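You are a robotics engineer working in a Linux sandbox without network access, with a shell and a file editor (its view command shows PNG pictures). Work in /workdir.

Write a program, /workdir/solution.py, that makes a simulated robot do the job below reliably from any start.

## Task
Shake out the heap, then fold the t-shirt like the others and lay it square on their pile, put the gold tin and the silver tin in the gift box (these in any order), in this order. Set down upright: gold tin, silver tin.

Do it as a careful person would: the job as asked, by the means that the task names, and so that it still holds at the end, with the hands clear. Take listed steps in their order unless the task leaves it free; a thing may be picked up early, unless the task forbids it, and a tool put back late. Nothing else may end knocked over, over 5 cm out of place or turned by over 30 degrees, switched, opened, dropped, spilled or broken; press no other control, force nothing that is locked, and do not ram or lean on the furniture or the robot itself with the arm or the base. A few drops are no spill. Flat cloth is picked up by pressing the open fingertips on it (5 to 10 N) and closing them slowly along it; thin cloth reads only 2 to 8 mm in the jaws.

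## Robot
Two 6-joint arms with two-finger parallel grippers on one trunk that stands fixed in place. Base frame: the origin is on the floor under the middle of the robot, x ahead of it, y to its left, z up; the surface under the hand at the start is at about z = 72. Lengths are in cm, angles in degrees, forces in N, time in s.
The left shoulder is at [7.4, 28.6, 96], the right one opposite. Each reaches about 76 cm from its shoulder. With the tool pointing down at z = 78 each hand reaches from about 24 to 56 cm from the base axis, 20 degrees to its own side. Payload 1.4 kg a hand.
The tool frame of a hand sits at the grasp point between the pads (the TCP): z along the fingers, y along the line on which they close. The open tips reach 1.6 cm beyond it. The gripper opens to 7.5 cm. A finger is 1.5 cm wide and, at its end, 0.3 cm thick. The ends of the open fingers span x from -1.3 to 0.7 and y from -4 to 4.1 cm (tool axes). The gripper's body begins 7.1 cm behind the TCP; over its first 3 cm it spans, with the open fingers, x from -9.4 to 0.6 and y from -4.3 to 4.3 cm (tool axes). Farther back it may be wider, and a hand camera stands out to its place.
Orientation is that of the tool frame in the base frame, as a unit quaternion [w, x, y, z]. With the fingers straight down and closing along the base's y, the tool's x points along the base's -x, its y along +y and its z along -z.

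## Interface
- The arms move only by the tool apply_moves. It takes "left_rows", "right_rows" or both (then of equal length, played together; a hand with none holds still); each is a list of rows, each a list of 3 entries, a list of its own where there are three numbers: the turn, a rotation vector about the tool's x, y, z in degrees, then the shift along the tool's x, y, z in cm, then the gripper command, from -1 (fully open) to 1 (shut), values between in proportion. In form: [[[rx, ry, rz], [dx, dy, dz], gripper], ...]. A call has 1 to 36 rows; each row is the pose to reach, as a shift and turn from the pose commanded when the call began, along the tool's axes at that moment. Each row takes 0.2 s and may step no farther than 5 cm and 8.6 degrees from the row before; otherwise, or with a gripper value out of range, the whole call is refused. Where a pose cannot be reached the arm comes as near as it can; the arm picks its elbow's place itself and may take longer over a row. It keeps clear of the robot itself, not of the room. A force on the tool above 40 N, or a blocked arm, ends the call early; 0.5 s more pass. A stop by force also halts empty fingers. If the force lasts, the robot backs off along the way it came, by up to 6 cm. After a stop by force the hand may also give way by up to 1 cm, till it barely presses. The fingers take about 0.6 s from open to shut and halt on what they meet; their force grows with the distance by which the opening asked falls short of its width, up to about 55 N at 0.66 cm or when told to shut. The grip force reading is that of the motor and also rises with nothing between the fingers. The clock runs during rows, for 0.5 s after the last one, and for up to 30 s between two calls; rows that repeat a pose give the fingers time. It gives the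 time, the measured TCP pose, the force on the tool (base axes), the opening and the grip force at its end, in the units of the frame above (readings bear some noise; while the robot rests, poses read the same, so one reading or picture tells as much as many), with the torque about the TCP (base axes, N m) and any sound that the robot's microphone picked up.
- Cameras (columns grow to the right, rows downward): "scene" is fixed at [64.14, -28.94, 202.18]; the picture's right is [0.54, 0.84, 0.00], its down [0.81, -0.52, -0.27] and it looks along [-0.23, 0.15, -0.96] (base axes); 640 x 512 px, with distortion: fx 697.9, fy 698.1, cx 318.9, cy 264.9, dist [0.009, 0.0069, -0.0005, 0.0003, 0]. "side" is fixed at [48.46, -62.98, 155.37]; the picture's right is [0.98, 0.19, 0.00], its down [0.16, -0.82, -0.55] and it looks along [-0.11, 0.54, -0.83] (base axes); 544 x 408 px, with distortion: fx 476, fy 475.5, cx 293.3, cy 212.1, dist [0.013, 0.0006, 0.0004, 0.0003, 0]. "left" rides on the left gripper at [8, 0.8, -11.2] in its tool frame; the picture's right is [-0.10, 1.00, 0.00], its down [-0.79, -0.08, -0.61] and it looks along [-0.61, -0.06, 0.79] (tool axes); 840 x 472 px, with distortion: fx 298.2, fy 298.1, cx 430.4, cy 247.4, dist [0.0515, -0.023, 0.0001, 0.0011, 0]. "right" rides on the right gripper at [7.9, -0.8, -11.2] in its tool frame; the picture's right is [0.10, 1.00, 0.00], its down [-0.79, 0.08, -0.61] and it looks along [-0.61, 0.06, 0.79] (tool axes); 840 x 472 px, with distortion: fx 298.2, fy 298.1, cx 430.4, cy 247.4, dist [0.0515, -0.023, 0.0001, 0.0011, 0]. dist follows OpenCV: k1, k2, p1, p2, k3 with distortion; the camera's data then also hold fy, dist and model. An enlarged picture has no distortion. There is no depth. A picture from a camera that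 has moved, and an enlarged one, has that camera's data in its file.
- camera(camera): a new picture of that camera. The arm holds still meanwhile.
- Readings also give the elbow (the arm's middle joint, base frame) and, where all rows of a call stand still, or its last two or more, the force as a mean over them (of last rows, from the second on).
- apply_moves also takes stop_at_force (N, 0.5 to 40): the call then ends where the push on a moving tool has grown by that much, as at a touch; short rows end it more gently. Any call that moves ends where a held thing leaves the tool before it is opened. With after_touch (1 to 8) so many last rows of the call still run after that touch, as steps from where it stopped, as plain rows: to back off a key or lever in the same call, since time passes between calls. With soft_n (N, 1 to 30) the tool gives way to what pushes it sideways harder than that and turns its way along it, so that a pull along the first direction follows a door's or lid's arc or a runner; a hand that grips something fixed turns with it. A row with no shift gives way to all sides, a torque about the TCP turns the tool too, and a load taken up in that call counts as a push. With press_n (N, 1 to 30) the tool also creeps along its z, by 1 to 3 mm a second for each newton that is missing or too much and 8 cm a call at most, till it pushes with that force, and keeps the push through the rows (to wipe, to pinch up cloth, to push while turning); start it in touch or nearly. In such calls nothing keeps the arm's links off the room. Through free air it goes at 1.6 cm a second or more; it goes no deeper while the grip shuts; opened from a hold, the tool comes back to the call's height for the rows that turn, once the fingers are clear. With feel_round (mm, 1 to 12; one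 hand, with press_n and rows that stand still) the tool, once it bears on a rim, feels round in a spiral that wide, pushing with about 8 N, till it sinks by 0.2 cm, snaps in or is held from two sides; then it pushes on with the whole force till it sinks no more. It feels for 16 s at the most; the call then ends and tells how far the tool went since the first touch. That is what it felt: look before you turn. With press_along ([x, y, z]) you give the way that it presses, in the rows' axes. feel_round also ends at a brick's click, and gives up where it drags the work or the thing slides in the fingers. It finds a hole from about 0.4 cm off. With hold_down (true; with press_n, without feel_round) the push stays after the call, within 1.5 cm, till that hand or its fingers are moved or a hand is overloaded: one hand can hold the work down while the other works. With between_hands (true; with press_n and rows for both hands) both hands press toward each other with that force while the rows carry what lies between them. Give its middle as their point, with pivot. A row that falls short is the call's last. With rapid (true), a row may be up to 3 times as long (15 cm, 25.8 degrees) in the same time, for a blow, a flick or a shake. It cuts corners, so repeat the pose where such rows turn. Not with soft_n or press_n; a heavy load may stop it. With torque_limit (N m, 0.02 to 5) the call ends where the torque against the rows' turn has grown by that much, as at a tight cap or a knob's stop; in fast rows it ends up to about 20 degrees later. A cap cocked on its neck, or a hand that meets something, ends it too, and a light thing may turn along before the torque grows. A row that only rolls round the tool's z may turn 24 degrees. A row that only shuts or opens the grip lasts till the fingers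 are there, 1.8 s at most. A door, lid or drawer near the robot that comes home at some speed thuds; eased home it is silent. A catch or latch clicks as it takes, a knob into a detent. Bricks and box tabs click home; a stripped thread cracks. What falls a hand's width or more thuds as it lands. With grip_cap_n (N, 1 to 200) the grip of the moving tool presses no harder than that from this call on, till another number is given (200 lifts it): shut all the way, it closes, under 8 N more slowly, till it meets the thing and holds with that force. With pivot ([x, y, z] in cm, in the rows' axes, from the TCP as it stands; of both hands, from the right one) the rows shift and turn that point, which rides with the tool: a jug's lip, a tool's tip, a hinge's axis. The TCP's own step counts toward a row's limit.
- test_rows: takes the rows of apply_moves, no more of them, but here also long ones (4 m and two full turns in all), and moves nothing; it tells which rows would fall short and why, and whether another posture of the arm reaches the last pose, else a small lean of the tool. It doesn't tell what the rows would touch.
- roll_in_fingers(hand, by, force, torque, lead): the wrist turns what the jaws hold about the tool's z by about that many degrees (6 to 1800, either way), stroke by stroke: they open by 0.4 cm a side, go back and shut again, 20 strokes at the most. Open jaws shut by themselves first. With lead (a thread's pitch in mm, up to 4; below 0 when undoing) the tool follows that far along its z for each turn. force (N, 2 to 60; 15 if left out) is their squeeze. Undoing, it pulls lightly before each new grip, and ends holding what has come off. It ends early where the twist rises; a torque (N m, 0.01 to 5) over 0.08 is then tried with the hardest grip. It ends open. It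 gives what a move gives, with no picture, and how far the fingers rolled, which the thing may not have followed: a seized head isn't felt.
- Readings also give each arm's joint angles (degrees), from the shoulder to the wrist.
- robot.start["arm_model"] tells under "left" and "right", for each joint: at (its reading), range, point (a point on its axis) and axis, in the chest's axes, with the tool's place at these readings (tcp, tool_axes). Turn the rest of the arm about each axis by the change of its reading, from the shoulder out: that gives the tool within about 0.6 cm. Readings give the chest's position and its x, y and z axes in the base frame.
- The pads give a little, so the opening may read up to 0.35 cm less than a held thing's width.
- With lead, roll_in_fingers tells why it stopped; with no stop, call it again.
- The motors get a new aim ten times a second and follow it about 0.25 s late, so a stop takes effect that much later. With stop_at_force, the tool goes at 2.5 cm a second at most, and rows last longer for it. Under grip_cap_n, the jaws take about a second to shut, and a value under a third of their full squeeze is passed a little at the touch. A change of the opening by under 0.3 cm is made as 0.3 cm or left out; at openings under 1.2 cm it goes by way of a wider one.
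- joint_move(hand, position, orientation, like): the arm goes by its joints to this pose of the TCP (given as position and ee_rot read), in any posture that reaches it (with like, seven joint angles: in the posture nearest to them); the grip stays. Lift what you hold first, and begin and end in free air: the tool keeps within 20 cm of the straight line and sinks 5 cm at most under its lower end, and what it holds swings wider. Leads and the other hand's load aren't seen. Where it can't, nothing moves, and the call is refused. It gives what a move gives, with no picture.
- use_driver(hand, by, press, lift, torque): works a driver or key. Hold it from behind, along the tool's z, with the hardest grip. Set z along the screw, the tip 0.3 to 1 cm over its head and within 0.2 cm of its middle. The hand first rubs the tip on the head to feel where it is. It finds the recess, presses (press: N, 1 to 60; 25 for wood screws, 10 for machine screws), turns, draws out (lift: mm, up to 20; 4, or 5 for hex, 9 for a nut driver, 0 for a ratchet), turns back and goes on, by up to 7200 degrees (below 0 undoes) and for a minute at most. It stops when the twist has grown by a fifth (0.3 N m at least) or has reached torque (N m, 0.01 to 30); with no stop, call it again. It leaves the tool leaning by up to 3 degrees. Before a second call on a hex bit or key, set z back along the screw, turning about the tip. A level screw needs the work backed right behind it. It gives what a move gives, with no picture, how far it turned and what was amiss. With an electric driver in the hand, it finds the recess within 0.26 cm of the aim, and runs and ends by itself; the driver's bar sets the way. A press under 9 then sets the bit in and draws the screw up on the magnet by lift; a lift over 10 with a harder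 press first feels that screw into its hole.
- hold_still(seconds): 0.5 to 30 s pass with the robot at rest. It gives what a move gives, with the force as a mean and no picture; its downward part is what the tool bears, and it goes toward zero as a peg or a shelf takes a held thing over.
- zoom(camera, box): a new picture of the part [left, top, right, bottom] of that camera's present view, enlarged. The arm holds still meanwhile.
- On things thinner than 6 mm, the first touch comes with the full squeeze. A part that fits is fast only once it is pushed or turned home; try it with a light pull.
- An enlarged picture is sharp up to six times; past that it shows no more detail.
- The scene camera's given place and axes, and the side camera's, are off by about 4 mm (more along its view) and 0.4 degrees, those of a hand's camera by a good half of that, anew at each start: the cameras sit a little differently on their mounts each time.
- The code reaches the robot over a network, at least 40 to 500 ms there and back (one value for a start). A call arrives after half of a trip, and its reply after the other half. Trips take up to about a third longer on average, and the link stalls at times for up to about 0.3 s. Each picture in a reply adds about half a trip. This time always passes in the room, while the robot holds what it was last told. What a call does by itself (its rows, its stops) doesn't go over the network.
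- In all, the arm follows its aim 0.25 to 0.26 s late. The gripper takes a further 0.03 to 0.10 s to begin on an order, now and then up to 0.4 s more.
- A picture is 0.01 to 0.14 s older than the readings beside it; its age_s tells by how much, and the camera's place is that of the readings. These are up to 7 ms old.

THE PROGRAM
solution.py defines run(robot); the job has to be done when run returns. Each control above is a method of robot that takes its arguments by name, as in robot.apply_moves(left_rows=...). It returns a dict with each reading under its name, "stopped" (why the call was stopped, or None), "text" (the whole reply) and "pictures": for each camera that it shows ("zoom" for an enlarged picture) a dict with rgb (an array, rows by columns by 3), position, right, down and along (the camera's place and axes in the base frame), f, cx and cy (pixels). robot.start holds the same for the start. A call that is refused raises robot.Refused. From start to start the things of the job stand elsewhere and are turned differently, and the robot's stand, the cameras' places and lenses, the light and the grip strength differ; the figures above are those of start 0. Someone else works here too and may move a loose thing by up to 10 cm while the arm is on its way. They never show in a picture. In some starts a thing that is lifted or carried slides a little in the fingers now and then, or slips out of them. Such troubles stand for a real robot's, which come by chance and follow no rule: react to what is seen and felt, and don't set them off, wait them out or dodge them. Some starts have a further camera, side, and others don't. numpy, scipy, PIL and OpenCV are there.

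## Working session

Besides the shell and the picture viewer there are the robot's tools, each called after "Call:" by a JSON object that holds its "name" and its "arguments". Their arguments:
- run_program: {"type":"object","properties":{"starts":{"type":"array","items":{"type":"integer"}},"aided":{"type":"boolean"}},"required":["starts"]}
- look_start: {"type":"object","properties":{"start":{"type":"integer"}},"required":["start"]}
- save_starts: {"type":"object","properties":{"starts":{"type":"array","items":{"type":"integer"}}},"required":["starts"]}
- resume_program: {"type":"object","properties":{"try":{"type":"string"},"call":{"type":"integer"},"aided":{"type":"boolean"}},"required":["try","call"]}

Start 0 reads:
time: 0.0
left_position: [27.13, 3.94, 98.39]
left_ee_rot: [0.005, 0.004, 1.0, -0.001]
left_ft_force: [0.3, 0.3, 0.1]
left_torque: [-0.01, -0.02, -0.01]
left_grip_width: 7.5
left_grip_force: 0.0
left_joint angles: [45.8, 20.2, 0.0, 79.8, 79.5, 90.4, 45.4]
left_elbow: [13.69, 22.0, 120.78]
right_position: [28.89, -16.63, 98.22]
right_ee_rot: [0.0, 0.0, 1.0, 0.005]
right_ft_force: [0.2, 0.7, 0.0]
right_torque: [0.03, 0.0, 0.01]
right_grip_width: 7.5
right_grip_force: 0.1
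right_joint angles: [25.8, 6.7, 0.0, 97.0, 76.1, 89.6, 25.8]
right_elbow: [10.57, -27.81, 122.19]
chest position: [-0.0, -0.01, 96.0]
chest axes: [[1.0, -0.0002, 0.0], [0.0002, 1.0, 0.0], [0.0, 0.0, 1.0]]
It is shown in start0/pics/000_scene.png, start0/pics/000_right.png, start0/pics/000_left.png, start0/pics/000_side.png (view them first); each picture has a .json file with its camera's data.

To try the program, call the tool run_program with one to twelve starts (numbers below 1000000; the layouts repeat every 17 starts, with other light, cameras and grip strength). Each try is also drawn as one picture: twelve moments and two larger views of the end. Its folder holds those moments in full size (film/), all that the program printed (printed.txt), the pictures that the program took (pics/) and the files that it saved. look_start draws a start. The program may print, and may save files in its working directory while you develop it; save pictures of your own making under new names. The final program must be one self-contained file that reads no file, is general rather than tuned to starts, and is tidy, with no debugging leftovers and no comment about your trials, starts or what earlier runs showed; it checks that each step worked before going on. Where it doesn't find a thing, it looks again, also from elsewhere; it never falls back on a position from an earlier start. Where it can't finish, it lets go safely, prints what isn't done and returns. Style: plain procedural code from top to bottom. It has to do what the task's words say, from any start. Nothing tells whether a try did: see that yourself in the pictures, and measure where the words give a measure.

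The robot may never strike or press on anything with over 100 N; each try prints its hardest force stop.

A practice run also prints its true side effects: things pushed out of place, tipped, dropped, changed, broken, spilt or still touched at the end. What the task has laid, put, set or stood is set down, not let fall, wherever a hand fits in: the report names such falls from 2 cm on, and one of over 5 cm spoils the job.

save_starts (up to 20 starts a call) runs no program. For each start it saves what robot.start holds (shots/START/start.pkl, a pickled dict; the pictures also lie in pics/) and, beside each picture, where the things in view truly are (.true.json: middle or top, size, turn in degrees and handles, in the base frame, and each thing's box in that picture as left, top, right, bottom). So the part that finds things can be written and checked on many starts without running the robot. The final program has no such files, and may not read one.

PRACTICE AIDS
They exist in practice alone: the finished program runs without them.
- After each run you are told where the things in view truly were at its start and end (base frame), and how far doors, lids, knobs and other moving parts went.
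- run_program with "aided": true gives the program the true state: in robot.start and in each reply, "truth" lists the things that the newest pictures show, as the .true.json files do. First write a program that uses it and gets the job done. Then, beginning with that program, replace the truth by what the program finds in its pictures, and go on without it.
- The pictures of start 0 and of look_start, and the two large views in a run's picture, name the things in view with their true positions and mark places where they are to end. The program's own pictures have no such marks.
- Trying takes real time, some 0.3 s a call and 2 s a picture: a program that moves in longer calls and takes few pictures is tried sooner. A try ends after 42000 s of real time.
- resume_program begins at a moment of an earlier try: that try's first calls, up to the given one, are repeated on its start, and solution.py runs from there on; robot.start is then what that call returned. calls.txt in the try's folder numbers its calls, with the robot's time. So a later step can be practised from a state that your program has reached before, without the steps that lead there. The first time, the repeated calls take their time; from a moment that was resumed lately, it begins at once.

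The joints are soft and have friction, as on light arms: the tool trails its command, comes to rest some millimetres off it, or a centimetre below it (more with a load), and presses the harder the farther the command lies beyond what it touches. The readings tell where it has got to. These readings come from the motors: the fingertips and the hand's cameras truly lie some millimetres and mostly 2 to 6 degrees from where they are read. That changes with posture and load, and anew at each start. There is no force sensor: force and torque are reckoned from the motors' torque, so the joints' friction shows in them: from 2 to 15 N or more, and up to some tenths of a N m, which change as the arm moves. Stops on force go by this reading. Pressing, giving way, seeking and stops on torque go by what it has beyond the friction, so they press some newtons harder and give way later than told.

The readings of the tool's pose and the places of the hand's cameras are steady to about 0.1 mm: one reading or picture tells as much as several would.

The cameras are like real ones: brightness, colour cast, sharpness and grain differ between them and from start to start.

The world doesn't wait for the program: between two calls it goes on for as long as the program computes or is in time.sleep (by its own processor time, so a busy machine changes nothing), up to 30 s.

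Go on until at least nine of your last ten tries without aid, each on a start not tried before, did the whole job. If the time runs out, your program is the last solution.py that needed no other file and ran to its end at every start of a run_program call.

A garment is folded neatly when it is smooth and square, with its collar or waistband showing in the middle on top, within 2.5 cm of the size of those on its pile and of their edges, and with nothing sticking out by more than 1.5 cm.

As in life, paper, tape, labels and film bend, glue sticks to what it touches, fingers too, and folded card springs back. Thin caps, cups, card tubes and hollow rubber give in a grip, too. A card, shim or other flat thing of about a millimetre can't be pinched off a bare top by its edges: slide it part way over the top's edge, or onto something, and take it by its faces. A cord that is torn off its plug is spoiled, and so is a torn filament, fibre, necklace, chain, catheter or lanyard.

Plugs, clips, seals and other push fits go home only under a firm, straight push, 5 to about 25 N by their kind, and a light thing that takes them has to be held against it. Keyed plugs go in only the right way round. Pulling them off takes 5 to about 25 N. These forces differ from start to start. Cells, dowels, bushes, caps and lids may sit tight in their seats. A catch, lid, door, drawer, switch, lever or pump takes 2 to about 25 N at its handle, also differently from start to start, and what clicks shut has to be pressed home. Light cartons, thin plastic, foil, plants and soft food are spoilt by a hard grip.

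```bash
cd /workdir; ls -laR . | head -50; nproc; free -g; python3 -c "import numpy, scipy, cv2, PIL; print(numpy.__version__, scipy.__version__, cv2.__version__, PIL.__version__)"; python3 --version; pip list 2>/dev/null
```

```text
.:
total 16
drwxr-xr-x  4 agent agent 4096 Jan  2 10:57 .
drwxr-xr-x 22 root  root  4096 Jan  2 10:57 ..
drwxr-xr-x  2 agent agent 4096 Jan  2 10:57 pics
drwxr-xr-x  3 agent agent 4096 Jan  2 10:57 start0

./pics:
total 8
drwxr-xr-x 2 agent agent 4096 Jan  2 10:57 .
drwxr-xr-x 4 agent agent 4096 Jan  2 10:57 ..

./start0:
total 12
drwxr-xr-x 3 agent agent 4096 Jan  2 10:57 .
drwxr-xr-x 4 agent agent 4096 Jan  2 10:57 ..
drwxr-xr-x 2 agent agent 4096 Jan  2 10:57 pics

./start0/pics:
total 1884
drwxr-xr-x 2 agent agent   4096 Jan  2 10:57 .
drwxr-xr-x 3 agent agent   4096 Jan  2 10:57 ..
-rw-r--r-- 1 agent agent    273 Jan  1  1970 000_left.json
-rw-r--r-- 1 agent agent 519151 Jan  1  1970 000_left.png
-rw-r--r-- 1 agent agent    272 Jan  1  1970 000_right.json
-rw-r--r-- 1 agent agent 566130 Jan  1  1970 000_right.png
-rw-r--r-- 1 agent agent    269 Jan  1  1970 000_scene.json
-rw-r--r-- 1 agent agent 497409 Jan  1  1970 000_scene.png
-rw-r--r-- 1 agent agent    271 Jan  1  1970 000_side.json
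-rw-r--r-- 1 agent agent 312629 Jan  1  1970 000_side.png
2
               total        used        free      shared  buff/cache   available
Mem:               3           0           3           0           0           3
Swap:              0           0           0
2.3.5 1.16.1 4.12.0 12.3.0
Python 3.13.15
```

View /workdir/start0/pics/000_scene.png

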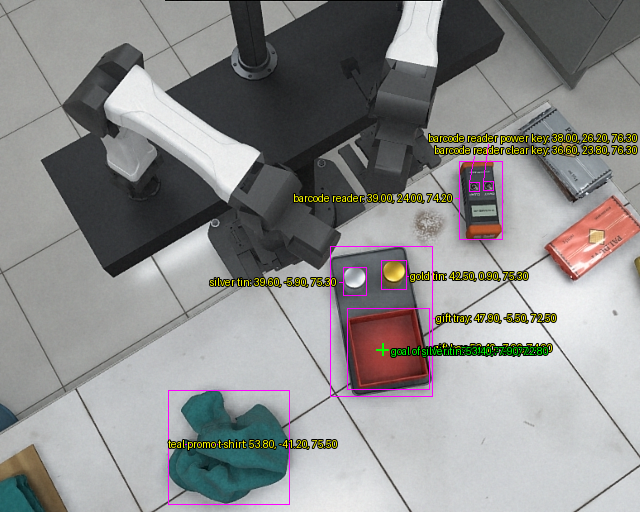

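View /workdir/start0/pics/000_side.png

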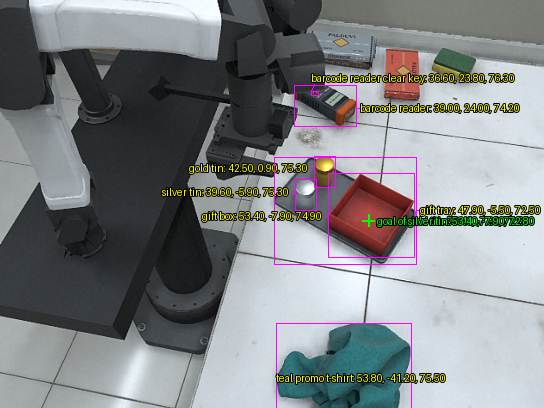

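View /workdir/start0/pics/000_left.png

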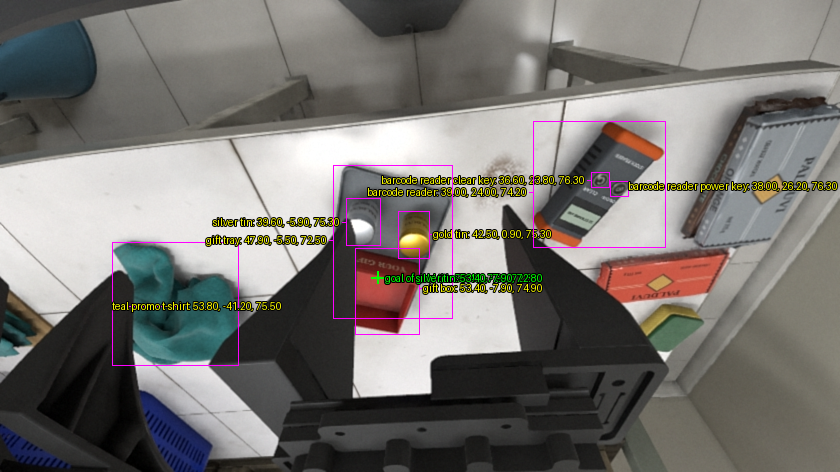

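View /workdir/start0/pics/000_right.png

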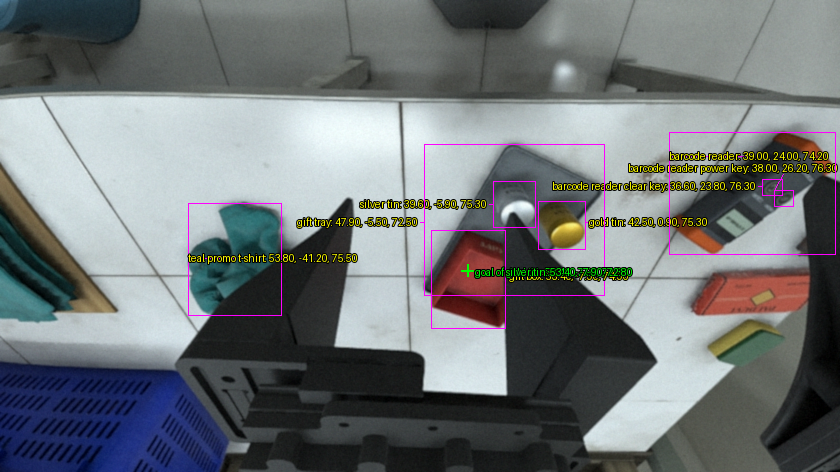

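Call:
{"name": "save_starts", "arguments": {"starts": [0,1,2,3,4,5,6,7,8,9,10,11,12,13,14,15,16]}}

```text
shots/0: start.pkl, pics/000_scene.true.json, pics/000_right.true.json, pics/000_left.true.json, pics/000_side.true.json
shots/1: start.pkl, pics/000_scene.true.json, pics/000_right.true.json, pics/000_left.true.json, pics/000_side.true.json
shots/2: start.pkl, pics/000_scene.true.json, pics/000_right.true.json, pics/000_left.true.json, pics/000_side.true.json
shots/3: start.pkl, pics/000_scene.true.json, pics/000_right.true.json, pics/000_left.true.json, pics/000_side.true.json
shots/4: start.pkl, pics/000_scene.true.json, pics/000_right.true.json, pics/000_left.true.json, pics/000_side.true.json
shots/5: start.pkl, pics/000_scene.true.json, pics/000_right.true.json, pics/000_left.true.json, pics/000_side.true.json
shots/6: start.pkl, pics/000_scene.true.json, pics/000_right.true.json, pics/000_left.true.json, pics/000_side.true.json
shots/7: start.pkl, pics/000_scene.true.json, pics/000_right.true.json, pics/000_left.true.json, pics/000_side.true.json
shots/8: start.pkl, pics/000_scene.true.json, pics/000_right.true.json, pics/000_left.true.json, pics/000_side.true.json
shots/9: start.pkl, pics/000_scene.true.json, pics/000_right.true.json, pics/000_left.true.json, pics/000_side.true.json
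shots/10: start.pkl, pics/000_scene.true.json, pics/000_right.true.json, pics/000_left.true.json, pics/000_side.true.json
shots/11: start.pkl, pics/000_scene.true.json, pics/000_right.true.json, pics/000_left.true.json, pics/000_side.true.json
shots/12: start.pkl, pics/000_scene.true.json, pics/000_right.true.json, pics/000_left.true.json, pics/000_side.true.json
shots/13: start.pkl, pics/000_scene.true.json, pics/000_right.true.json, pics/000_left.true.json, pics/000_side.true.json
shots/14: start.pkl, pics/000_scene.true.json, pics/000_right.true.json, pics/000_left.true.json, pics/000_side.true.json
shots/15: start.pkl, pics/000_scene.true.json, pics/000_right.true.json, pics/000_left.true.json, pics/000_side.true.json
shots/16: start.pkl, pics/000_scene.true.json, pics/000_right.true.json, pics/000_left.true.json, pics/000_side.true.json
```

Call:
{"name": "look_start", "arguments": {"start": 1}}

```text
time: 0.0
left_position: [27.29, 2.54, 100.65]
left_ee_rot: [0.006, 0.003, 1.0, -0.001]
left_ft_force: [-0.4, -0.2, -0.1]
left_torque: [0.0, 0.01, -0.02]
left_grip_width: 7.49
left_grip_force: 0.1
left_joint angles: [47.1, 23.7, 0.0, 69.7, 86.1, 90.4, 46.8]
left_elbow: [14.6, 20.8, 120.2]
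right_position: [29.65, -25.92, 98.23]
right_ee_rot: [0.0, -0.001, 1.0, 0.004]
right_ft_force: [-0.2, -0.7, 0.1]
right_torque: [0.01, 0.0, -0.01]
right_grip_width: 7.49
right_grip_force: 0.1
right_joint angles: [8.1, 2.4, 0.0, 101.7, 75.9, 89.6, 7.9]
right_elbow: [9.08, -29.6, 122.42]
chest position: [0.0, 0.01, 96.01]
chest axes: [[1.0, -0.0002, 0.0], [0.0002, 1.0, 0.0], [0.0, 0.0, 1.0]]
pictures: runs/002_start1/pics/000_scene.png, runs/002_start1/pics/000_right.png, runs/002_start1/pics/000_left.png, runs/002_start1/pics/000_side.png
```

```bash
cd /workdir; ls shots/0/pics; cat shots/0/pics/000_scene.json; echo; for c in scene right left side; do echo $c; cat shots/0/pics/000_$c.true.json; echo; done; python3 -c "
import pickle
s=pickle.load(open('shots/0/start.pkl','rb'))
for k,v in s.items():
    if k=='pictures':
        for c,p in v.items():
            print(c,{a:(b if a!='rgb' else b.shape) for a,b in p.items()})
    else: print(k,v)
"
```

```text
000_left.json
000_left.png
000_left.true.json
000_right.json
000_right.png
000_right.true.json
000_scene.json
000_scene.png
000_scene.true.json
000_side.json
000_side.png
000_side.true.json
{"position": [64.14, -28.94, 202.18], "right": [0.541, 0.841, 0.0], "down": [0.8091, -0.5204, -0.273], "along": [-0.2296, 0.1477, -0.962], "f": 697.9, "cx": 318.9, "cy": 264.9, "fy": 698.1, "dist": [0.009, 0.0069, -0.0005, 0.0003, 0], "model": "radial", "age_s": 0.124}
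scene
{"time_s": 0.0, "things": [{"name": "teal promo t-shirt", "centre": [53.8, -41.2, 75.5], "corners": [[62.4, -36.0, 78.1], [54.1, -31.5, 75.3], [41.4, -42.3, 72.3], [50.9, -52.6, 72.3]], "top_z": 82.3, "own_corners": [[59.9, -38.7, 72.1], [54.8, -43.4, 72.1], [43.0, -40.1, 72.1], [51.4, -37.2, 72.1]], "lies_open": 0.17, "neck": [52.3, -39.0, 79.7], "box": [168, 390, 289, 504]}, {"name": "gold tin", "centre": [42.5, 0.9, 75.3], "size": [4.1, 4.1, 5.8], "yaw": -113.0, "tilt": 0, "foot_top_z": [72.4, 78.2], "box": [381, 260, 406, 289]}, {"name": "gift box", "top": [53.4, -7.9, 72.8], "size": [11.6, 11.6], "yaw": -113.0}, {"name": "silver tin", "centre": [39.6, -5.9, 75.3], "size": [4.1, 4.1, 5.8], "yaw": -113.0, "tilt": 0, "foot_top_z": [72.4, 78.2], "box": [343, 267, 366, 295]}, {"name": "barcode reader clear key", "centre": [36.6, 23.8, 76.3], "handles": [[36.6, 23.8, 76.5]], "moves": "slides", "axis": [0.0, 0.0, -1.0], "now": -0.0, "shut_open": [0.0, 0.2], "box": [469, 182, 479, 191]}, {"name": "barcode reader power key", "centre": [38.0, 26.2, 76.3], "handles": [[38.0, 26.2, 76.5]], "moves": "slides", "axis": [0.0, 0.0, -1.0], "now": -0.0, "shut_open": [0.0, 0.2], "box": [483, 181, 493, 190]}, {"name": "barcode reader", "centre": [39.0, 24.0, 74.2], "size": [15.1, 6.2, 4.4], "yaw": -30.0, "tilt": 0, "foot_top_z": [72.0, 76.4], "box": [459, 161, 502, 239]}, {"name": "gift tray", "centre": [47.9, -5.5, 72.5], "size": [15.0, 27.0, 1.1], "yaw": -113.0, "tilt": 0, "foot_top_z": [72.0, 73.1], "box": [330, 246, 432, 396]}, {"name": "gift box", "centre": [53.4, -7.9, 74.9], "size": [12.5, 12.5, 5.0], "yaw": -113.0, "tilt": 0, "foot_top_z": [72.4, 77.4], "box": [347, 308, 429, 389]}]}
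right
{"time_s": 0.0, "things": [{"name": "teal promo t-shirt", "centre": [53.8, -41.2, 75.5], "corners": [[62.4, -36.0, 78.1], [54.1, -31.5, 75.3], [41.4, -42.3, 72.3], [50.9, -52.6, 72.3]], "top_z": 82.3, "own_corners": [[59.9, -38.7, 72.1], [54.8, -43.4, 72.1], [43.0, -40.1, 72.1], [51.4, -37.2, 72.1]], "lies_open": 0.17, "neck": [52.3, -39.0, 79.7], "box": [188, 203, 281, 315]}, {"name": "gold tin", "centre": [42.5, 0.9, 75.3], "size": [4.1, 4.1, 5.8], "yaw": -113.0, "tilt": 0, "foot_top_z": [72.4, 78.2], "box": [538, 201, 585, 249]}, {"name": "gift box", "top": [53.4, -7.9, 72.8], "size": [11.6, 11.6], "yaw": -113.0}, {"name": "silver tin", "centre": [39.6, -5.9, 75.3], "size": [4.1, 4.1, 5.8], "yaw": -113.0, "tilt": 0, "foot_top_z": [72.4, 78.2], "box": [493, 181, 535, 227]}, {"name": "barcode reader clear key", "centre": [36.6, 23.8, 76.3], "handles": [[36.6, 23.8, 76.5]], "moves": "slides", "axis": [0.0, 0.0, -1.0], "now": -0.0, "shut_open": [0.0, 0.2], "box": [762, 179, 782, 195]}, {"name": "barcode reader power key", "centre": [38.0, 26.2, 76.3], "handles": [[38.0, 26.2, 76.5]], "moves": "slides", "axis": [0.0, 0.0, -1.0], "now": -0.0, "shut_open": [0.0, 0.2], "box": [774, 190, 793, 206]}, {"name": "barcode reader", "centre": [39.0, 24.0, 74.2], "size": [15.1, 6.2, 4.4], "yaw": -30.0, "tilt": 0, "foot_top_z": [72.0, 76.4], "box": [669, 132, 835, 254]}, {"name": "gift tray", "centre": [47.9, -5.5, 72.5], "size": [15.0, 27.0, 1.1], "yaw": -113.0, "tilt": 0, "foot_top_z": [72.0, 73.1], "box": [424, 144, 604, 295]}, {"name": "gift box", "centre": [53.4, -7.9, 74.9], "size": [12.5, 12.5, 5.0], "yaw": -113.0, "tilt": 0, "foot_top_z": [72.4, 77.4], "box": [431, 230, 505, 328]}]}
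left
{"time_s": 0.0, "things": [{"name": "teal promo t-shirt", "centre": [53.8, -41.2, 75.5], "corners": [[62.4, -36.0, 78.1], [54.1, -31.5, 75.3], [41.4, -42.3, 72.3], [50.9, -52.6, 72.3]], "top_z": 82.3, "own_corners": [[59.9, -38.7, 72.1], [54.8, -43.4, 72.1], [43.0, -40.1, 72.1], [51.4, -37.2, 72.1]], "lies_open": 0.17, "neck": [52.3, -39.0, 79.7], "box": [112, 242, 238, 365]}, {"name": "gold tin", "centre": [42.5, 0.9, 75.3], "size": [4.1, 4.1, 5.8], "yaw": -113.0, "tilt": 0, "foot_top_z": [72.4, 78.2], "box": [398, 211, 429, 258]}, {"name": "gift box", "top": [53.4, -7.9, 72.8], "size": [11.6, 11.6], "yaw": -113.0}, {"name": "silver tin", "centre": [39.6, -5.9, 75.3], "size": [4.1, 4.1, 5.8], "yaw": -113.0, "tilt": 0, "foot_top_z": [72.4, 78.2], "box": [346, 198, 380, 245]}, {"name": "barcode reader clear key", "centre": [36.6, 23.8, 76.3], "handles": [[36.6, 23.8, 76.5]], "moves": "slides", "axis": [0.0, 0.0, -1.0], "now": -0.0, "shut_open": [0.0, 0.2], "box": [591, 172, 609, 187]}, {"name": "barcode reader power key", "centre": [38.0, 26.2, 76.3], "handles": [[38.0, 26.2, 76.5]], "moves": "slides", "axis": [0.0, 0.0, -1.0], "now": -0.0, "shut_open": [0.0, 0.2], "box": [610, 181, 628, 196]}, {"name": "barcode reader", "centre": [39.0, 24.0, 74.2], "size": [15.1, 6.2, 4.4], "yaw": -30.0, "tilt": 0, "foot_top_z": [72.0, 76.4], "box": [533, 121, 665, 247]}, {"name": "gift tray", "centre": [47.9, -5.5, 72.5], "size": [15.0, 27.0, 1.1], "yaw": -113.0, "tilt": 0, "foot_top_z": [72.0, 73.1], "box": [333, 165, 452, 318]}, {"name": "gift box", "centre": [53.4, -7.9, 74.9], "size": [12.5, 12.5, 5.0], "yaw": -113.0, "tilt": 0, "foot_top_z": [72.4, 77.4], "box": [355, 248, 419, 334]}]}
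side
{"time_s": 0.0, "things": [{"name": "teal promo t-shirt", "centre": [53.8, -41.2, 75.5], "corners": [[62.4, -36.0, 78.1], [54.1, -31.5, 75.3], [41.4, -42.3, 72.3], [50.9, -52.6, 72.3]], "top_z": 82.3, "own_corners": [[59.9, -38.7, 72.1], [54.8, -43.4, 72.1], [43.0, -40.1, 72.1], [51.4, -37.2, 72.1]], "lies_open": 0.17, "neck": [52.3, -39.0, 79.7], "box": [276, 323, 411, 433]}, {"name": "gold tin", "centre": [42.5, 0.9, 75.3], "size": [4.1, 4.1, 5.8], "yaw": -113.0, "tilt": 0, "foot_top_z": [72.4, 78.2], "box": [314, 156, 335, 187]}, {"name": "gift box", "top": [53.4, -7.9, 72.8], "size": [11.6, 11.6], "yaw": -113.0}, {"name": "silver tin", "centre": [39.6, -5.9, 75.3], "size": [4.1, 4.1, 5.8], "yaw": -113.0, "tilt": 0, "foot_top_z": [72.4, 78.2], "box": [295, 179, 316, 210]}, {"name": "barcode reader clear key", "centre": [36.6, 23.8, 76.3], "handles": [[36.6, 23.8, 76.5]], "moves": "slides", "axis": [0.0, 0.0, -1.0], "now": -0.0, "shut_open": [0.0, 0.2], "box": [311, 91, 318, 95]}, {"name": "barcode reader power key", "centre": [38.0, 26.2, 76.3], "handles": [[38.0, 26.2, 76.5]], "moves": "slides", "axis": [0.0, 0.0, -1.0], "now": -0.0, "shut_open": [0.0, 0.2]}, {"name": "barcode reader", "centre": [39.0, 24.0, 74.2], "size": [15.1, 6.2, 4.4], "yaw": -30.0, "tilt": 0, "foot_top_z": [72.0, 76.4], "box": [294, 85, 356, 126]}, {"name": "gift tray", "centre": [47.9, -5.5, 72.5], "size": [15.0, 27.0, 1.1], "yaw": -113.0, "tilt": 0, "foot_top_z": [72.0, 73.1], "box": [274, 157, 416, 264]}, {"name": "gift box", "centre": [53.4, -7.9, 74.9], "size": [12.5, 12.5, 5.0], "yaw": -113.0, "tilt": 0, "foot_top_z": [72.4, 77.4], "box": [328, 173, 414, 257]}]}
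stopped None
text time: 0.0
left_position: [27.13, 3.94, 98.39]
left_ee_rot: [0.005, 0.004, 1.0, -0.001]
left_ft_force: [0.3, 0.3, 0.1]
left_torque: [-0.01, -0.02, -0.01]
left_grip_width: 7.5
left_grip_force: 0.0
left_joint angles: [45.8, 20.2, 0.0, 79.8, 79.5, 90.4, 45.4]
left_elbow: [13.69, 22.0, 120.78]
right_position: [28.89, -16.63, 98.22]
right_ee_rot: [0.0, 0.0, 1.0, 0.005]
right_ft_force: [0.2, 0.7, 0.0]
right_torque: [0.03, 0.0, 0.01]
right_grip_width: 7.5
right_grip_force: 0.1
right_joint angles: [25.8, 6.7, 0.0, 97.0, 76.1, 89.6, 25.8]
right_elbow: [10.57, -27.81, 122.19]
chest position: [-0.0, -0.01, 96.0]
chest axes: [[1.0, -0.0002, 0.0], [0.0002, 1.0, 0.0], [0.0, 0.0, 1.0]]
time 0.0
left_position [27.13, 3.94, 98.39]
left_ee_rot [0.005, 0.004, 1.0, -0.001]
left_ft_force [0.3, 0.3, 0.1]
left_torque [-0.01, -0.02, -0.01]
left_grip_width 7.5
left_grip_force 0.0
left_joint angles [45.8, 20.2, 0.0, 79.8, 79.5, 90.4, 45.4]
left_elbow [13.69, 22.0, 120.78]
right_position [28.89, -16.63, 98.22]
right_ee_rot [0.0, 0.0, 1.0, 0.005]
right_ft_force [0.2, 0.7, 0.0]
right_torque [0.03, 0.0, 0.01]
right_grip_width 7.5
right_grip_force 0.1
right_joint angles [25.8, 6.7, 0.0, 97.0, 76.1, 89.6, 25.8]
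right_elbow [10.57, -27.81, 122.19]
chest position [-0.0, -0.01, 96.0]
chest axes [[1.0, -0.0002, 0.0], [0.0002, 1.0, 0.0], [0.0, 0.0, 1.0]]
scene {'position': array([ 64.14, -28.94, 202.18]), 'right': array([0.541, 0.841, 0.   ]), 'down': array([ 0.8091, -0.5204, -0.273 ]), 'along': array([-0.2296,  0.1477, -0.962 ]), 'f': 697.9, 'cx': 318.9, 'cy': 264.9, 'fy': 698.1, 'dist': array([ 0.009 ,  0.0069, -0.0005,  0.0003,  0.    ]), 'model': 'radial', 'age_s': 0.124, 'rgb': (512, 640, 3)}
right {'position': array([ 21.01, -17.5 , 109.47]), 'right': array([-0.0992,  0.9951,  0.0089]), 'down': array([0.7878, 0.073 , 0.6116]), 'along': array([ 0.6079,  0.0677, -0.7911]), 'f': 298.2, 'cx': 430.4, 'cy': 247.4, 'fy': 298.1, 'dist': array([ 0.0515, -0.023 ,  0.0001,  0.0011,  0.    ]), 'model': 'radial', 'age_s': 0.044, 'rgb': (472, 840, 3)}
left {'position': array([ 19.03,   4.72, 109.53]), 'right': array([ 1.029e-01,  9.947e-01, -5.000e-04]), 'down': array([ 0.7804, -0.0804,  0.6201]), 'along': array([ 0.6168, -0.0642, -0.7845]), 'f': 298.2, 'cx': 430.4, 'cy': 247.4, 'fy': 298.1, 'dist': array([ 0.0515, -0.023 ,  0.0001,  0.0011,  0.    ]), 'model': 'radial', 'age_s': 0.03, 'rgb': (472, 840, 3)}
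side {'position': array([ 48.46, -62.98, 155.37]), 'right': array([0.9815, 0.1913, 0.    ]), 'down': array([ 0.1592, -0.8166, -0.5548]), 'along': array([-0.1062,  0.5446, -0.832 ]), 'f': 476.0, 'cx': 293.3, 'cy': 212.1, 'fy': 475.5, 'dist': array([0.013 , 0.0006, 0.0004, 0.0003, 0.    ]), 'model': 'radial', 'age_s': 0.081, 'rgb': (408, 544, 3)}
arm_model {'left': {'at': [45.79, 20.19, 0.0, 79.78, 79.52, 90.38, 45.41], 'range': [[-148.0, 173.0], [-88.0, 118.0], [0.0, 0.0], [2.0, 175.0], [-88.0, 88.0], [2.0, 178.0], [-118.0, 118.0]], 'point': [[6.0, 30.0, -4.09], [7.39, 28.56, 0.0], [7.39, 28.56, 0.0], [13.75, 22.03, 24.78], [31.3, 3.99, 26.45], [34.1, 1.12, 19.08], [31.38, 3.94, 15.52]], 'axis': [[0.0, 0.0, -1.0], [0.7168, 0.6973, 0.0], [0.0, 0.0, 0.0], [0.7168, 0.6973, 0.0], [0.7168, 0.6973, 0.0], [0.6973, -0.7168, 0.0089], [-0.0109, 0.0018, 0.9999]], 'slides': [False, False, False, False, False, False, False], 'tcp': [27.12, 3.95, 2.37], 'tool_axes': [[-0.9999, 0.0065, -0.0109], [0.0065, 1.0, -0.0017], [0.0109, -0.0018, -0.9999]]}, 'right': {'at': [25.82, 6.73, 0.0, 96.98, 76.11, 89.55, 25.78], 'range': [[-148.0, 173.0], [-88.0, 118.0], [0.0, 0.0], [2.0, 175.0], [-88.0, 88.0], [2.0, 178.0], [-118.0, 118.0]], 'point': [[6.0, -30.0, -4.09], [7.8, -29.13, 0.0], [7.8, -29.13, 0.0], [10.59, -27.78, 26.22], [33.29, -16.79, 26.24], [36.87, -15.06, 18.85], [33.31, -16.75, 15.31]], 'axis': [[0.0, 0.0, 1.0], [-0.4356, 0.9002, 0.0], [0.0, 0.0, 0.0], [-0.4356, 0.9002, 0.0], [-0.4356, 0.9002, 0.0], [-0.9002, -0.4356, -0.0031], [-0.0006, 0.0084, -1.0]], 'slides': [False, False, False, False, False, False, False], 'tcp': [28.9, -16.65, 2.21], 'tool_axes': [[-1.0, -0.0007, 0.0006], [-0.0007, 1.0, 0.0084], [-0.0006, 0.0084, -1.0]]}}
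```

```bash
cd /workdir; mkdir -p tmp; cat > tools_mont.py <<'E'
import sys, cv2, numpy as np
def mont(files, out, cols=3, scale=1.0, labels=None):
    ims=[cv2.imread(f) if isinstance(f,str) else f for f in files]
    ims=[i if i is not None else np.zeros((100,100,3),np.uint8) for i in ims]
    h=max(i.shape[0] for i in ims); w=max(i.shape[1] for i in ims)
    rows=(len(ims)+cols-1)//cols
    M=np.zeros((rows*h,cols*w,3),np.uint8)
    for k,i in enumerate(ims):
        r,c=divmod(k,cols); M[r*h:r*h+i.shape[0],c*w:c*w+i.shape[1]]=i
        lab=labels[k] if labels else (files[k][-28:] if isinstance(files[k],str) else str(k))
        cv2.putText(M,lab,(c*w+4,r*h+int(18/scale)),0,0.5/scale,(0,255,255),max(1,int(1/scale)))
    M=cv2.resize(M,None,fx=scale,fy=scale,interpolation=cv2.INTER_AREA)
    cv2.imwrite(out,M)
if __name__=='__main__':
    mont(sys.argv[4:],sys.argv[1],int(sys.argv[2]),float(sys.argv[3]))
E
python3 tools_mont.py tmp/m1.png 3 0.9 shots/{0,1,2,3,4,5,6,7,8}/pics/000_scene.png; python3 tools_mont.py tmp/m2.png 3 0.9 shots/{9,10,11,12,13,14,15,16}/pics/000_scene.png
python3 - <<'E'
import json,pickle
for s in range(17):
    st=pickle.load(open(f'shots/{s}/start.pkl','rb'))
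    th={}
    for c in ['scene','right','left','side']:
        for t in json.load(open(f'shots/{s}/pics/000_{c}.true.json'))['things']:
            th[t['name']+('_top' if 'top' in t else '')]=t
    print('---',s,st['left_position'],st['right_position'],st['chest position'],st['pictures']['scene']['position'],st['pictures']['scene']['f'],st['pictures']['scene']['rgb'].shape, st['pictures']['side']['position'])
    for k,t in th.items():
        if 'key' in k: continue
        print('   ',k,t.get('centre',t.get('top')),t.get('size'),t.get('yaw'),t.get('foot_top_z'))
E
```

```text
--- 0 [27.13, 3.94, 98.39] [28.89, -16.63, 98.22] [-0.0, -0.01, 96.0] [ 64.14 -28.94 202.18] 697.9 (512, 640, 3) [ 48.46 -62.98 155.37]
    teal promo t-shirt [53.8, -41.2, 75.5] None None None
    gold tin [42.5, 0.9, 75.3] [4.1, 4.1, 5.8] -113.0 [72.4, 78.2]
    gift box_top [53.4, -7.9, 72.8] [11.6, 11.6] -113.0 None
    silver tin [39.6, -5.9, 75.3] [4.1, 4.1, 5.8] -113.0 [72.4, 78.2]
    barcode reader [39.0, 24.0, 74.2] [15.1, 6.2, 4.4] -30.0 [72.0, 76.4]
    gift tray [47.9, -5.5, 72.5] [15.0, 27.0, 1.1] -113.0 [72.0, 73.1]
    gift box [53.4, -7.9, 74.9] [12.5, 12.5, 5.0] -113.0 [72.4, 77.4]
--- 1 [27.29, 2.54, 100.65] [29.65, -25.92, 98.23] [0.0, 0.01, 96.01] [ 31.11 -35.17 168.94] 524.0 (512, 640, 3) [ 71.53  35.52 140.84]
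    teal promo t-shirt [45.2, -38.9, 75.5] None None None
    gold tin [34.0, 5.5, 75.3] [4.1, 4.1, 5.8] -102.0 [72.4, 78.2]
    gift box_top [46.5, -1.0, 72.8] [11.6, 11.6] -102.0 None
    silver tin [32.5, -1.8, 75.3] [4.1, 4.1, 5.8] -102.0 [72.4, 78.2]
    gift tray [40.6, 0.3, 72.5] [15.0, 27.0, 1.1] -102.0 [72.0, 73.1]
    gift box [46.5, -1.0, 74.9] [12.5, 12.5, 5.0] -102.0 [72.4, 77.4]
    barcode reader [34.0, 29.0, 74.2] [15.1, 6.2, 4.4] -30.0 [72.0, 76.4]
--- 2 [25.45, 47.18, 102.11] [31.66, -10.73, 98.25] [0.0, -0.01, 96.02] [ 45.02  32.83 178.35] 697.9 (512, 640, 3) [100.78  30.33 145.24]
    teal promo t-shirt [46.3, -32.1, 75.6] None None None
    gold tin [34.3, 10.2, 75.3] [4.1, 4.1, 5.8] -102.0 [72.4, 78.2]
    gift box_top [46.7, 3.7, 72.8] [11.6, 11.6] -102.0 None
    silver tin [32.7, 3.0, 75.3] [4.1, 4.1, 5.8] -102.0 [72.4, 78.2]
    gift tray [40.9, 5.0, 72.5] [15.0, 27.0, 1.1] -102.0 [72.0, 73.1]
    barcode reader [34.0, 34.0, 74.2] [15.1, 6.2, 4.4] -30.0 [72.0, 76.4]
    gift box [46.7, 3.7, 74.9] [12.5, 12.5, 5.0] -102.0 [72.4, 77.4]
    strawberry wafer pack [52.0, 48.5, 73.1] [18.6, 8.8, 2.1] -86.0 [72.0, 74.1]
--- 3 [27.05, 4.31, 98.34] [29.61, -26.04, 98.24] [-0.0, -0.02, 96.0] [ 47.68   4.92 168.26] 599.5 (512, 640, 3) [ 70.8   66.98 166.59]
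    teal promo t-shirt [45.2, -33.9, 75.5] None None None
    gold tin [33.2, 9.6, 75.3] [4.1, 4.1, 5.8] -88.0 [72.4, 78.2]
    gift box_top [46.8, 6.4, 72.8] [11.6, 11.6] -88.0 None
    silver tin [33.4, 2.2, 75.3] [4.1, 4.1, 5.8] -88.0 [72.4, 78.2]
    gift tray [40.8, 6.2, 72.5] [15.0, 27.0, 1.1] -88.0 [72.0, 73.1]
    gift box [46.8, 6.4, 74.9] [12.5, 12.5, 5.0] -88.0 [72.4, 77.4]
    barcode reader [34.0, 34.0, 74.2] [15.1, 6.2, 4.4] -30.0 [72.0, 76.4]
--- 4 [27.48, 1.34, 98.4] [28.69, -26.88, 98.16] [-0.01, 0.01, 96.02] [ 46.7  -19.74 171.01] 653.8 (512, 640, 3) [117.04 -37.48 167.95]
    teal promo t-shirt [48.8, -46.1, 75.5] None None None
    gold tin [34.5, -4.6, 75.3] [4.1, 4.1, 5.8] -98.0 [72.4, 78.2]
    gift box_top [47.4, -10.1, 72.8] [11.6, 11.6] -98.0 None
    silver tin [33.5, -11.9, 75.3] [4.1, 4.1, 5.8] -98.0 [72.4, 78.2]
    barcode reader [34.0, 19.0, 74.2] [15.1, 6.2, 4.4] -30.0 [72.0, 76.4]
    gift tray [41.4, -9.3, 72.5] [15.0, 27.0, 1.1] -98.0 [72.0, 73.1]
    gift box [47.4, -10.1, 74.9] [12.5, 12.5, 5.0] -98.0 [72.4, 77.4]
--- 5 [28.43, 43.5, 100.74] [29.77, -15.05, 98.26] [-0.0, 0.01, 96.0] [ 82.12 -13.41 204.25] 697.9 (512, 640, 3) [ 81.79 -46.03 145.13]
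    teal promo t-shirt [50.2, -28.9, 75.5] None None None
    gold tin [39.6, 11.5, 75.3] [4.1, 4.1, 5.8] -79.0 [72.4, 78.2]
    gift box_top [53.5, 10.4, 72.8] [11.6, 11.6] -79.0 None
    silver tin [41.0, 4.3, 75.3] [4.1, 4.1, 5.8] -79.0 [72.4, 78.2]
    barcode reader [39.0, 39.0, 74.2] [15.1, 6.2, 4.4] -30.0 [72.0, 76.4]
    gift tray [47.6, 9.3, 72.5] [15.0, 27.0, 1.1] -79.0 [72.0, 73.1]
    strawberry wafer pack [57.0, 53.5, 73.1] [18.6, 8.8, 2.1] -86.0 [72.0, 74.1]
    gift box [53.5, 10.4, 74.9] [12.5, 12.5, 5.0] -79.0 [72.4, 77.4]
--- 6 [27.41, 1.58, 98.42] [31.75, -23.26, 98.23] [-0.02, 0.02, 96.0] [ 55.3  -37.57 203.83] 697.9 (512, 640, 3) [100.71  -3.28 137.65]
    teal promo t-shirt [52.7, -37.9, 75.6] None None None
    gold tin [36.8, 6.5, 75.3] [4.1, 4.1, 5.8] -94.0 [72.4, 78.2]
    gift box_top [50.0, 1.8, 72.8] [11.6, 11.6] -94.0 None
    silver tin [36.3, -0.9, 75.3] [4.1, 4.1, 5.8] -94.0 [72.4, 78.2]
    gift tray [44.1, 2.3, 72.5] [15.0, 27.0, 1.1] -94.0 [72.0, 73.1]
    gift box [50.0, 1.8, 74.9] [12.5, 12.5, 5.0] -94.0 [72.4, 77.4]
    barcode reader [39.0, 29.0, 74.2] [15.1, 6.2, 4.4] -30.0 [72.0, 76.4]
--- 7 [29.17, 41.99, 98.24] [31.84, -23.19, 98.22] [-0.0, 0.0, 96.01] [ 62.54  -7.01 181.39] 671.0 (512, 640, 3) [109.74  76.05 165.54]
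    teal promo t-shirt [51.3, -42.1, 75.6] None None None
    gold tin [41.4, -0.6, 75.3] [4.1, 4.1, 5.8] -110.0 [72.4, 78.2]
    gift box_top [52.9, -8.7, 72.8] [11.6, 11.6] -110.0 None
    silver tin [38.9, -7.6, 75.3] [4.1, 4.1, 5.8] -110.0 [72.4, 78.2]
    barcode reader [39.0, 24.0, 74.2] [15.1, 6.2, 4.4] -30.0 [72.0, 76.4]
    gift tray [47.2, -6.6, 72.5] [15.0, 27.0, 1.1] -110.0 [72.0, 73.1]
    gift box [52.9, -8.7, 74.9] [12.5, 12.5, 5.0] -110.0 [72.4, 77.4]
    strawberry wafer pack [57.0, 38.5, 73.1] [18.6, 8.8, 2.1] -86.0 [72.0, 74.1]
--- 8 [31.4, 35.77, 98.25] [32.74, -38.89, 98.25] [-0.01, 0.01, 96.0] [ 24.12  -3.86 185.02] 538.6 (512, 640, 3) [ 93.39  35.09 153.87]
    teal promo t-shirt [52.7, -47.9, 75.6] None None None
    gold tin [37.7, -3.2, 75.3] [4.1, 4.1, 5.8] -84.0 [72.4, 78.2]
    gift box_top [51.5, -5.5, 72.8] [11.6, 11.6] -84.0 None
    silver tin [38.5, -10.6, 75.3] [4.1, 4.1, 5.8] -84.0 [72.4, 78.2]
    barcode reader [39.0, 19.0, 74.2] [15.1, 6.2, 4.4] -30.0 [72.0, 76.4]
    strawberry wafer pack [57.0, 33.5, 73.1] [18.6, 8.8, 2.1] -86.0 [72.0, 74.1]
    gift tray [45.5, -6.1, 72.5] [15.0, 27.0, 1.1] -84.0 [72.0, 73.1]
--- 9 [29.43, 41.34, 98.13] [27.66, -18.63, 103.38] [-0.0, 0.01, 96.0] [ 51.97  19.9  175.73] 653.7 (512, 640, 3) [ 72.95 -50.98 143.96]
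    teal promo t-shirt [40.2, -33.9, 75.5] None None None
    gold tin [27.5, 11.6, 75.3] [4.1, 4.1, 5.8] -81.0 [72.4, 78.2]
    gift box_top [41.5, 10.0, 72.8] [11.6, 11.6] -81.0 None
    silver tin [28.7, 4.3, 75.3] [4.1, 4.1, 5.8] -81.0 [72.4, 78.2]
    barcode reader [29.0, 34.0, 74.2] [15.1, 6.2, 4.4] -30.0 [72.0, 76.4]
    strawberry wafer pack [47.0, 48.5, 73.1] [18.6, 8.8, 2.1] -86.0 [72.0, 74.1]
    gift box [41.5, 10.0, 74.9] [12.5, 12.5, 5.0] -81.0 [72.4, 77.4]
    gift tray [35.5, 9.1, 72.5] [15.0, 27.0, 1.1] -81.0 [72.0, 73.1]
--- 10 [27.14, 3.97, 100.65] [29.06, -26.7, 102.08] [0.01, 0.0, 96.0] [ 19.17 -28.54 169.26] 532.2 (512, 640, 3) [ 48.43  43.1  147.1 ]
    teal promo t-shirt [52.7, -37.9, 75.6] None None None
    gold tin [37.2, 4.4, 75.3] [4.1, 4.1, 5.8] -83.0 [72.4, 78.2]
    gift box_top [51.1, 2.5, 72.8] [11.6, 11.6] -83.0 None
    silver tin [38.1, -2.9, 75.3] [4.1, 4.1, 5.8] -83.0 [72.4, 78.2]
    gift tray [45.1, 1.7, 72.5] [15.0, 27.0, 1.1] -83.0 [72.0, 73.1]
    gift box [51.1, 2.5, 74.9] [12.5, 12.5, 5.0] -83.0 [72.4, 77.4]
    barcode reader [39.0, 29.0, 74.2] [15.1, 6.2, 4.4] -30.0 [72.0, 76.4]
--- 11 [27.4, 1.94, 98.42] [30.45, -24.9, 100.62] [0.01, -0.01, 95.98] [ 25.26  -9.34 169.  ] 695.9 (512, 640, 3) [101.78 -30.12 141.79]
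    teal promo t-shirt [56.3, -47.1, 75.6] None None None
    gold tin [42.8, -5.8, 75.3] [4.1, 4.1, 5.8] -90.0 [72.4, 78.2]
    gift box_top [56.3, -9.4, 72.8] [11.6, 11.6] -90.0 None
    silver tin [42.8, -13.2, 75.3] [4.1, 4.1, 5.8] -90.0 [72.4, 78.2]
    barcode reader [44.0, 19.0, 74.2] [15.1, 6.2, 4.4] -30.0 [72.0, 76.4]
    gift tray [50.3, -9.5, 72.5] [15.0, 27.0, 1.1] -90.0 [72.0, 73.1]
    gift box [56.3, -9.4, 74.9] [12.5, 12.5, 5.0] -90.0 [72.4, 77.4]
--- 12 [27.1, 4.3, 98.36] [34.23, -27.87, 98.26] [-0.0, -0.02, 96.0] [ 12.01 -27.77 169.69] 694.7 (512, 640, 3) [ 84.04 -25.14 146.83]
    teal promo t-shirt [43.8, -41.1, 75.5] None None None
    gold tin [30.7, 0.1, 75.3] [4.1, 4.1, 5.8] -111.0 [72.4, 78.2]
    gift box_top [42.0, -8.2, 72.8] [11.6, 11.6] -111.0 None
    silver tin [28.0, -6.8, 75.3] [4.1, 4.1, 5.8] -111.0 [72.4, 78.2]
    gift tray [36.4, -6.1, 72.5] [15.0, 27.0, 1.1] -111.0 [72.0, 73.1]
    barcode reader [29.0, 24.0, 74.2] [15.1, 6.2, 4.4] -30.0 [72.0, 76.4]
    gift box [42.0, -8.2, 74.9] [12.5, 12.5, 5.0] -111.0 [72.4, 77.4]
--- 13 [26.78, 5.95, 98.29] [33.37, -31.04, 98.26] [0.01, -0.01, 95.99] [ 47.19 -29.22 170.93] 491.0 (512, 640, 3) [ 71.55  39.1  131.24]
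    teal promo t-shirt [51.3, -47.1, 75.6] None None None
    gold tin [39.1, -4.2, 75.3] [4.1, 4.1, 5.8] -101.0 [72.4, 78.2]
    gift box_top [51.6, -10.3, 72.8] [11.6, 11.6] -101.0 None
    silver tin [37.7, -11.4, 75.3] [4.1, 4.1, 5.8] -101.0 [72.4, 78.2]
    barcode reader [39.0, 19.0, 74.2] [15.1, 6.2, 4.4] -30.0 [72.0, 76.4]
    gift tray [45.7, -9.2, 72.5] [15.0, 27.0, 1.1] -101.0 [72.0, 73.1]
    gift box [51.6, -10.3, 74.9] [12.5, 12.5, 5.0] -101.0 [72.4, 77.4]
--- 14 [30.65, 12.96, 98.29] [28.26, -17.67, 100.51] [0.0, -0.02, 95.98] [ 18.52 -18.28 205.22] 697.9 (512, 640, 3) [128.13  -2.56 154.65]
    teal promo t-shirt [48.8, -36.1, 75.5] None None None
    gold tin [34.7, 2.9, 75.3] [4.1, 4.1, 5.8] -76.0 [72.4, 78.2]
    gift box_top [48.7, 2.6, 72.8] [11.6, 11.6] -76.0 None
    silver tin [36.5, -4.3, 75.3] [4.1, 4.1, 5.8] -76.0 [72.4, 78.2]
    barcode reader [34.0, 29.0, 74.2] [15.1, 6.2, 4.4] -30.0 [72.0, 76.4]
    gift tray [42.9, 1.1, 72.5] [15.0, 27.0, 1.1] -76.0 [72.0, 73.1]
    gift box [48.7, 2.6, 74.9] [12.5, 12.5, 5.0] -76.0 [72.4, 77.4]
    strawberry wafer pack [52.0, 43.5, 73.1] [18.6, 8.8, 2.1] -86.0 [72.0, 74.1]
--- 15 [27.18, 1.38, 98.49] [32.78, -28.88, 100.23] [0.01, -0.0, 95.99] [ 5.0240e+01 -5.0000e-02  2.0634e+02] 697.9 (512, 640, 3) [ 64.35  32.22 152.47]
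    teal promo t-shirt [52.7, -37.9, 75.6] None None None
    gold tin [36.6, 6.2, 75.3] [4.1, 4.1, 5.8] -90.0 [72.4, 78.2]
    gift box_top [50.1, 2.5, 72.8] [11.6, 11.6] -90.0 None
    silver tin [36.6, -1.2, 75.3] [4.1, 4.1, 5.8] -90.0 [72.4, 78.2]
    gift tray [44.1, 2.5, 72.5] [15.0, 27.0, 1.1] -90.0 [72.0, 73.1]
    gift box [50.1, 2.5, 74.9] [12.5, 12.5, 5.0] -90.0 [72.4, 77.4]
    barcode reader [39.0, 29.0, 74.2] [15.1, 6.2, 4.4] -30.0 [72.0, 76.4]
--- 16 [30.39, 30.12, 98.15] [29.48, -31.04, 98.22] [0.0, 0.01, 95.99] [ 12.42  19.58 177.19] 575.5 (512, 640, 3) [ 99.2    2.51 139.76]
    teal promo t-shirt [12.5, -56.5, 75.5] None None None
    gold tin [27.4, -18.3, 75.3] [4.1, 4.1, 5.8] -137.0 [72.4, 78.2]
    gift box_top [33.8, -30.7, 72.8] [11.6, 11.6] -137.0 None
    silver tin [21.9, -23.3, 75.3] [4.1, 4.1, 5.8] -137.0 [72.4, 78.2]
    gift box [33.8, -30.7, 74.9] [12.5, 12.5, 5.0] -137.0 [72.4, 77.4]
    gift tray [29.7, -26.3, 72.5] [15.0, 27.0, 1.1] -137.0 [72.0, 73.1]
    barcode reader [48.1, 0.0, 74.2] [15.1, 6.2, 4.4] -75.0 [72.0, 76.4]
```

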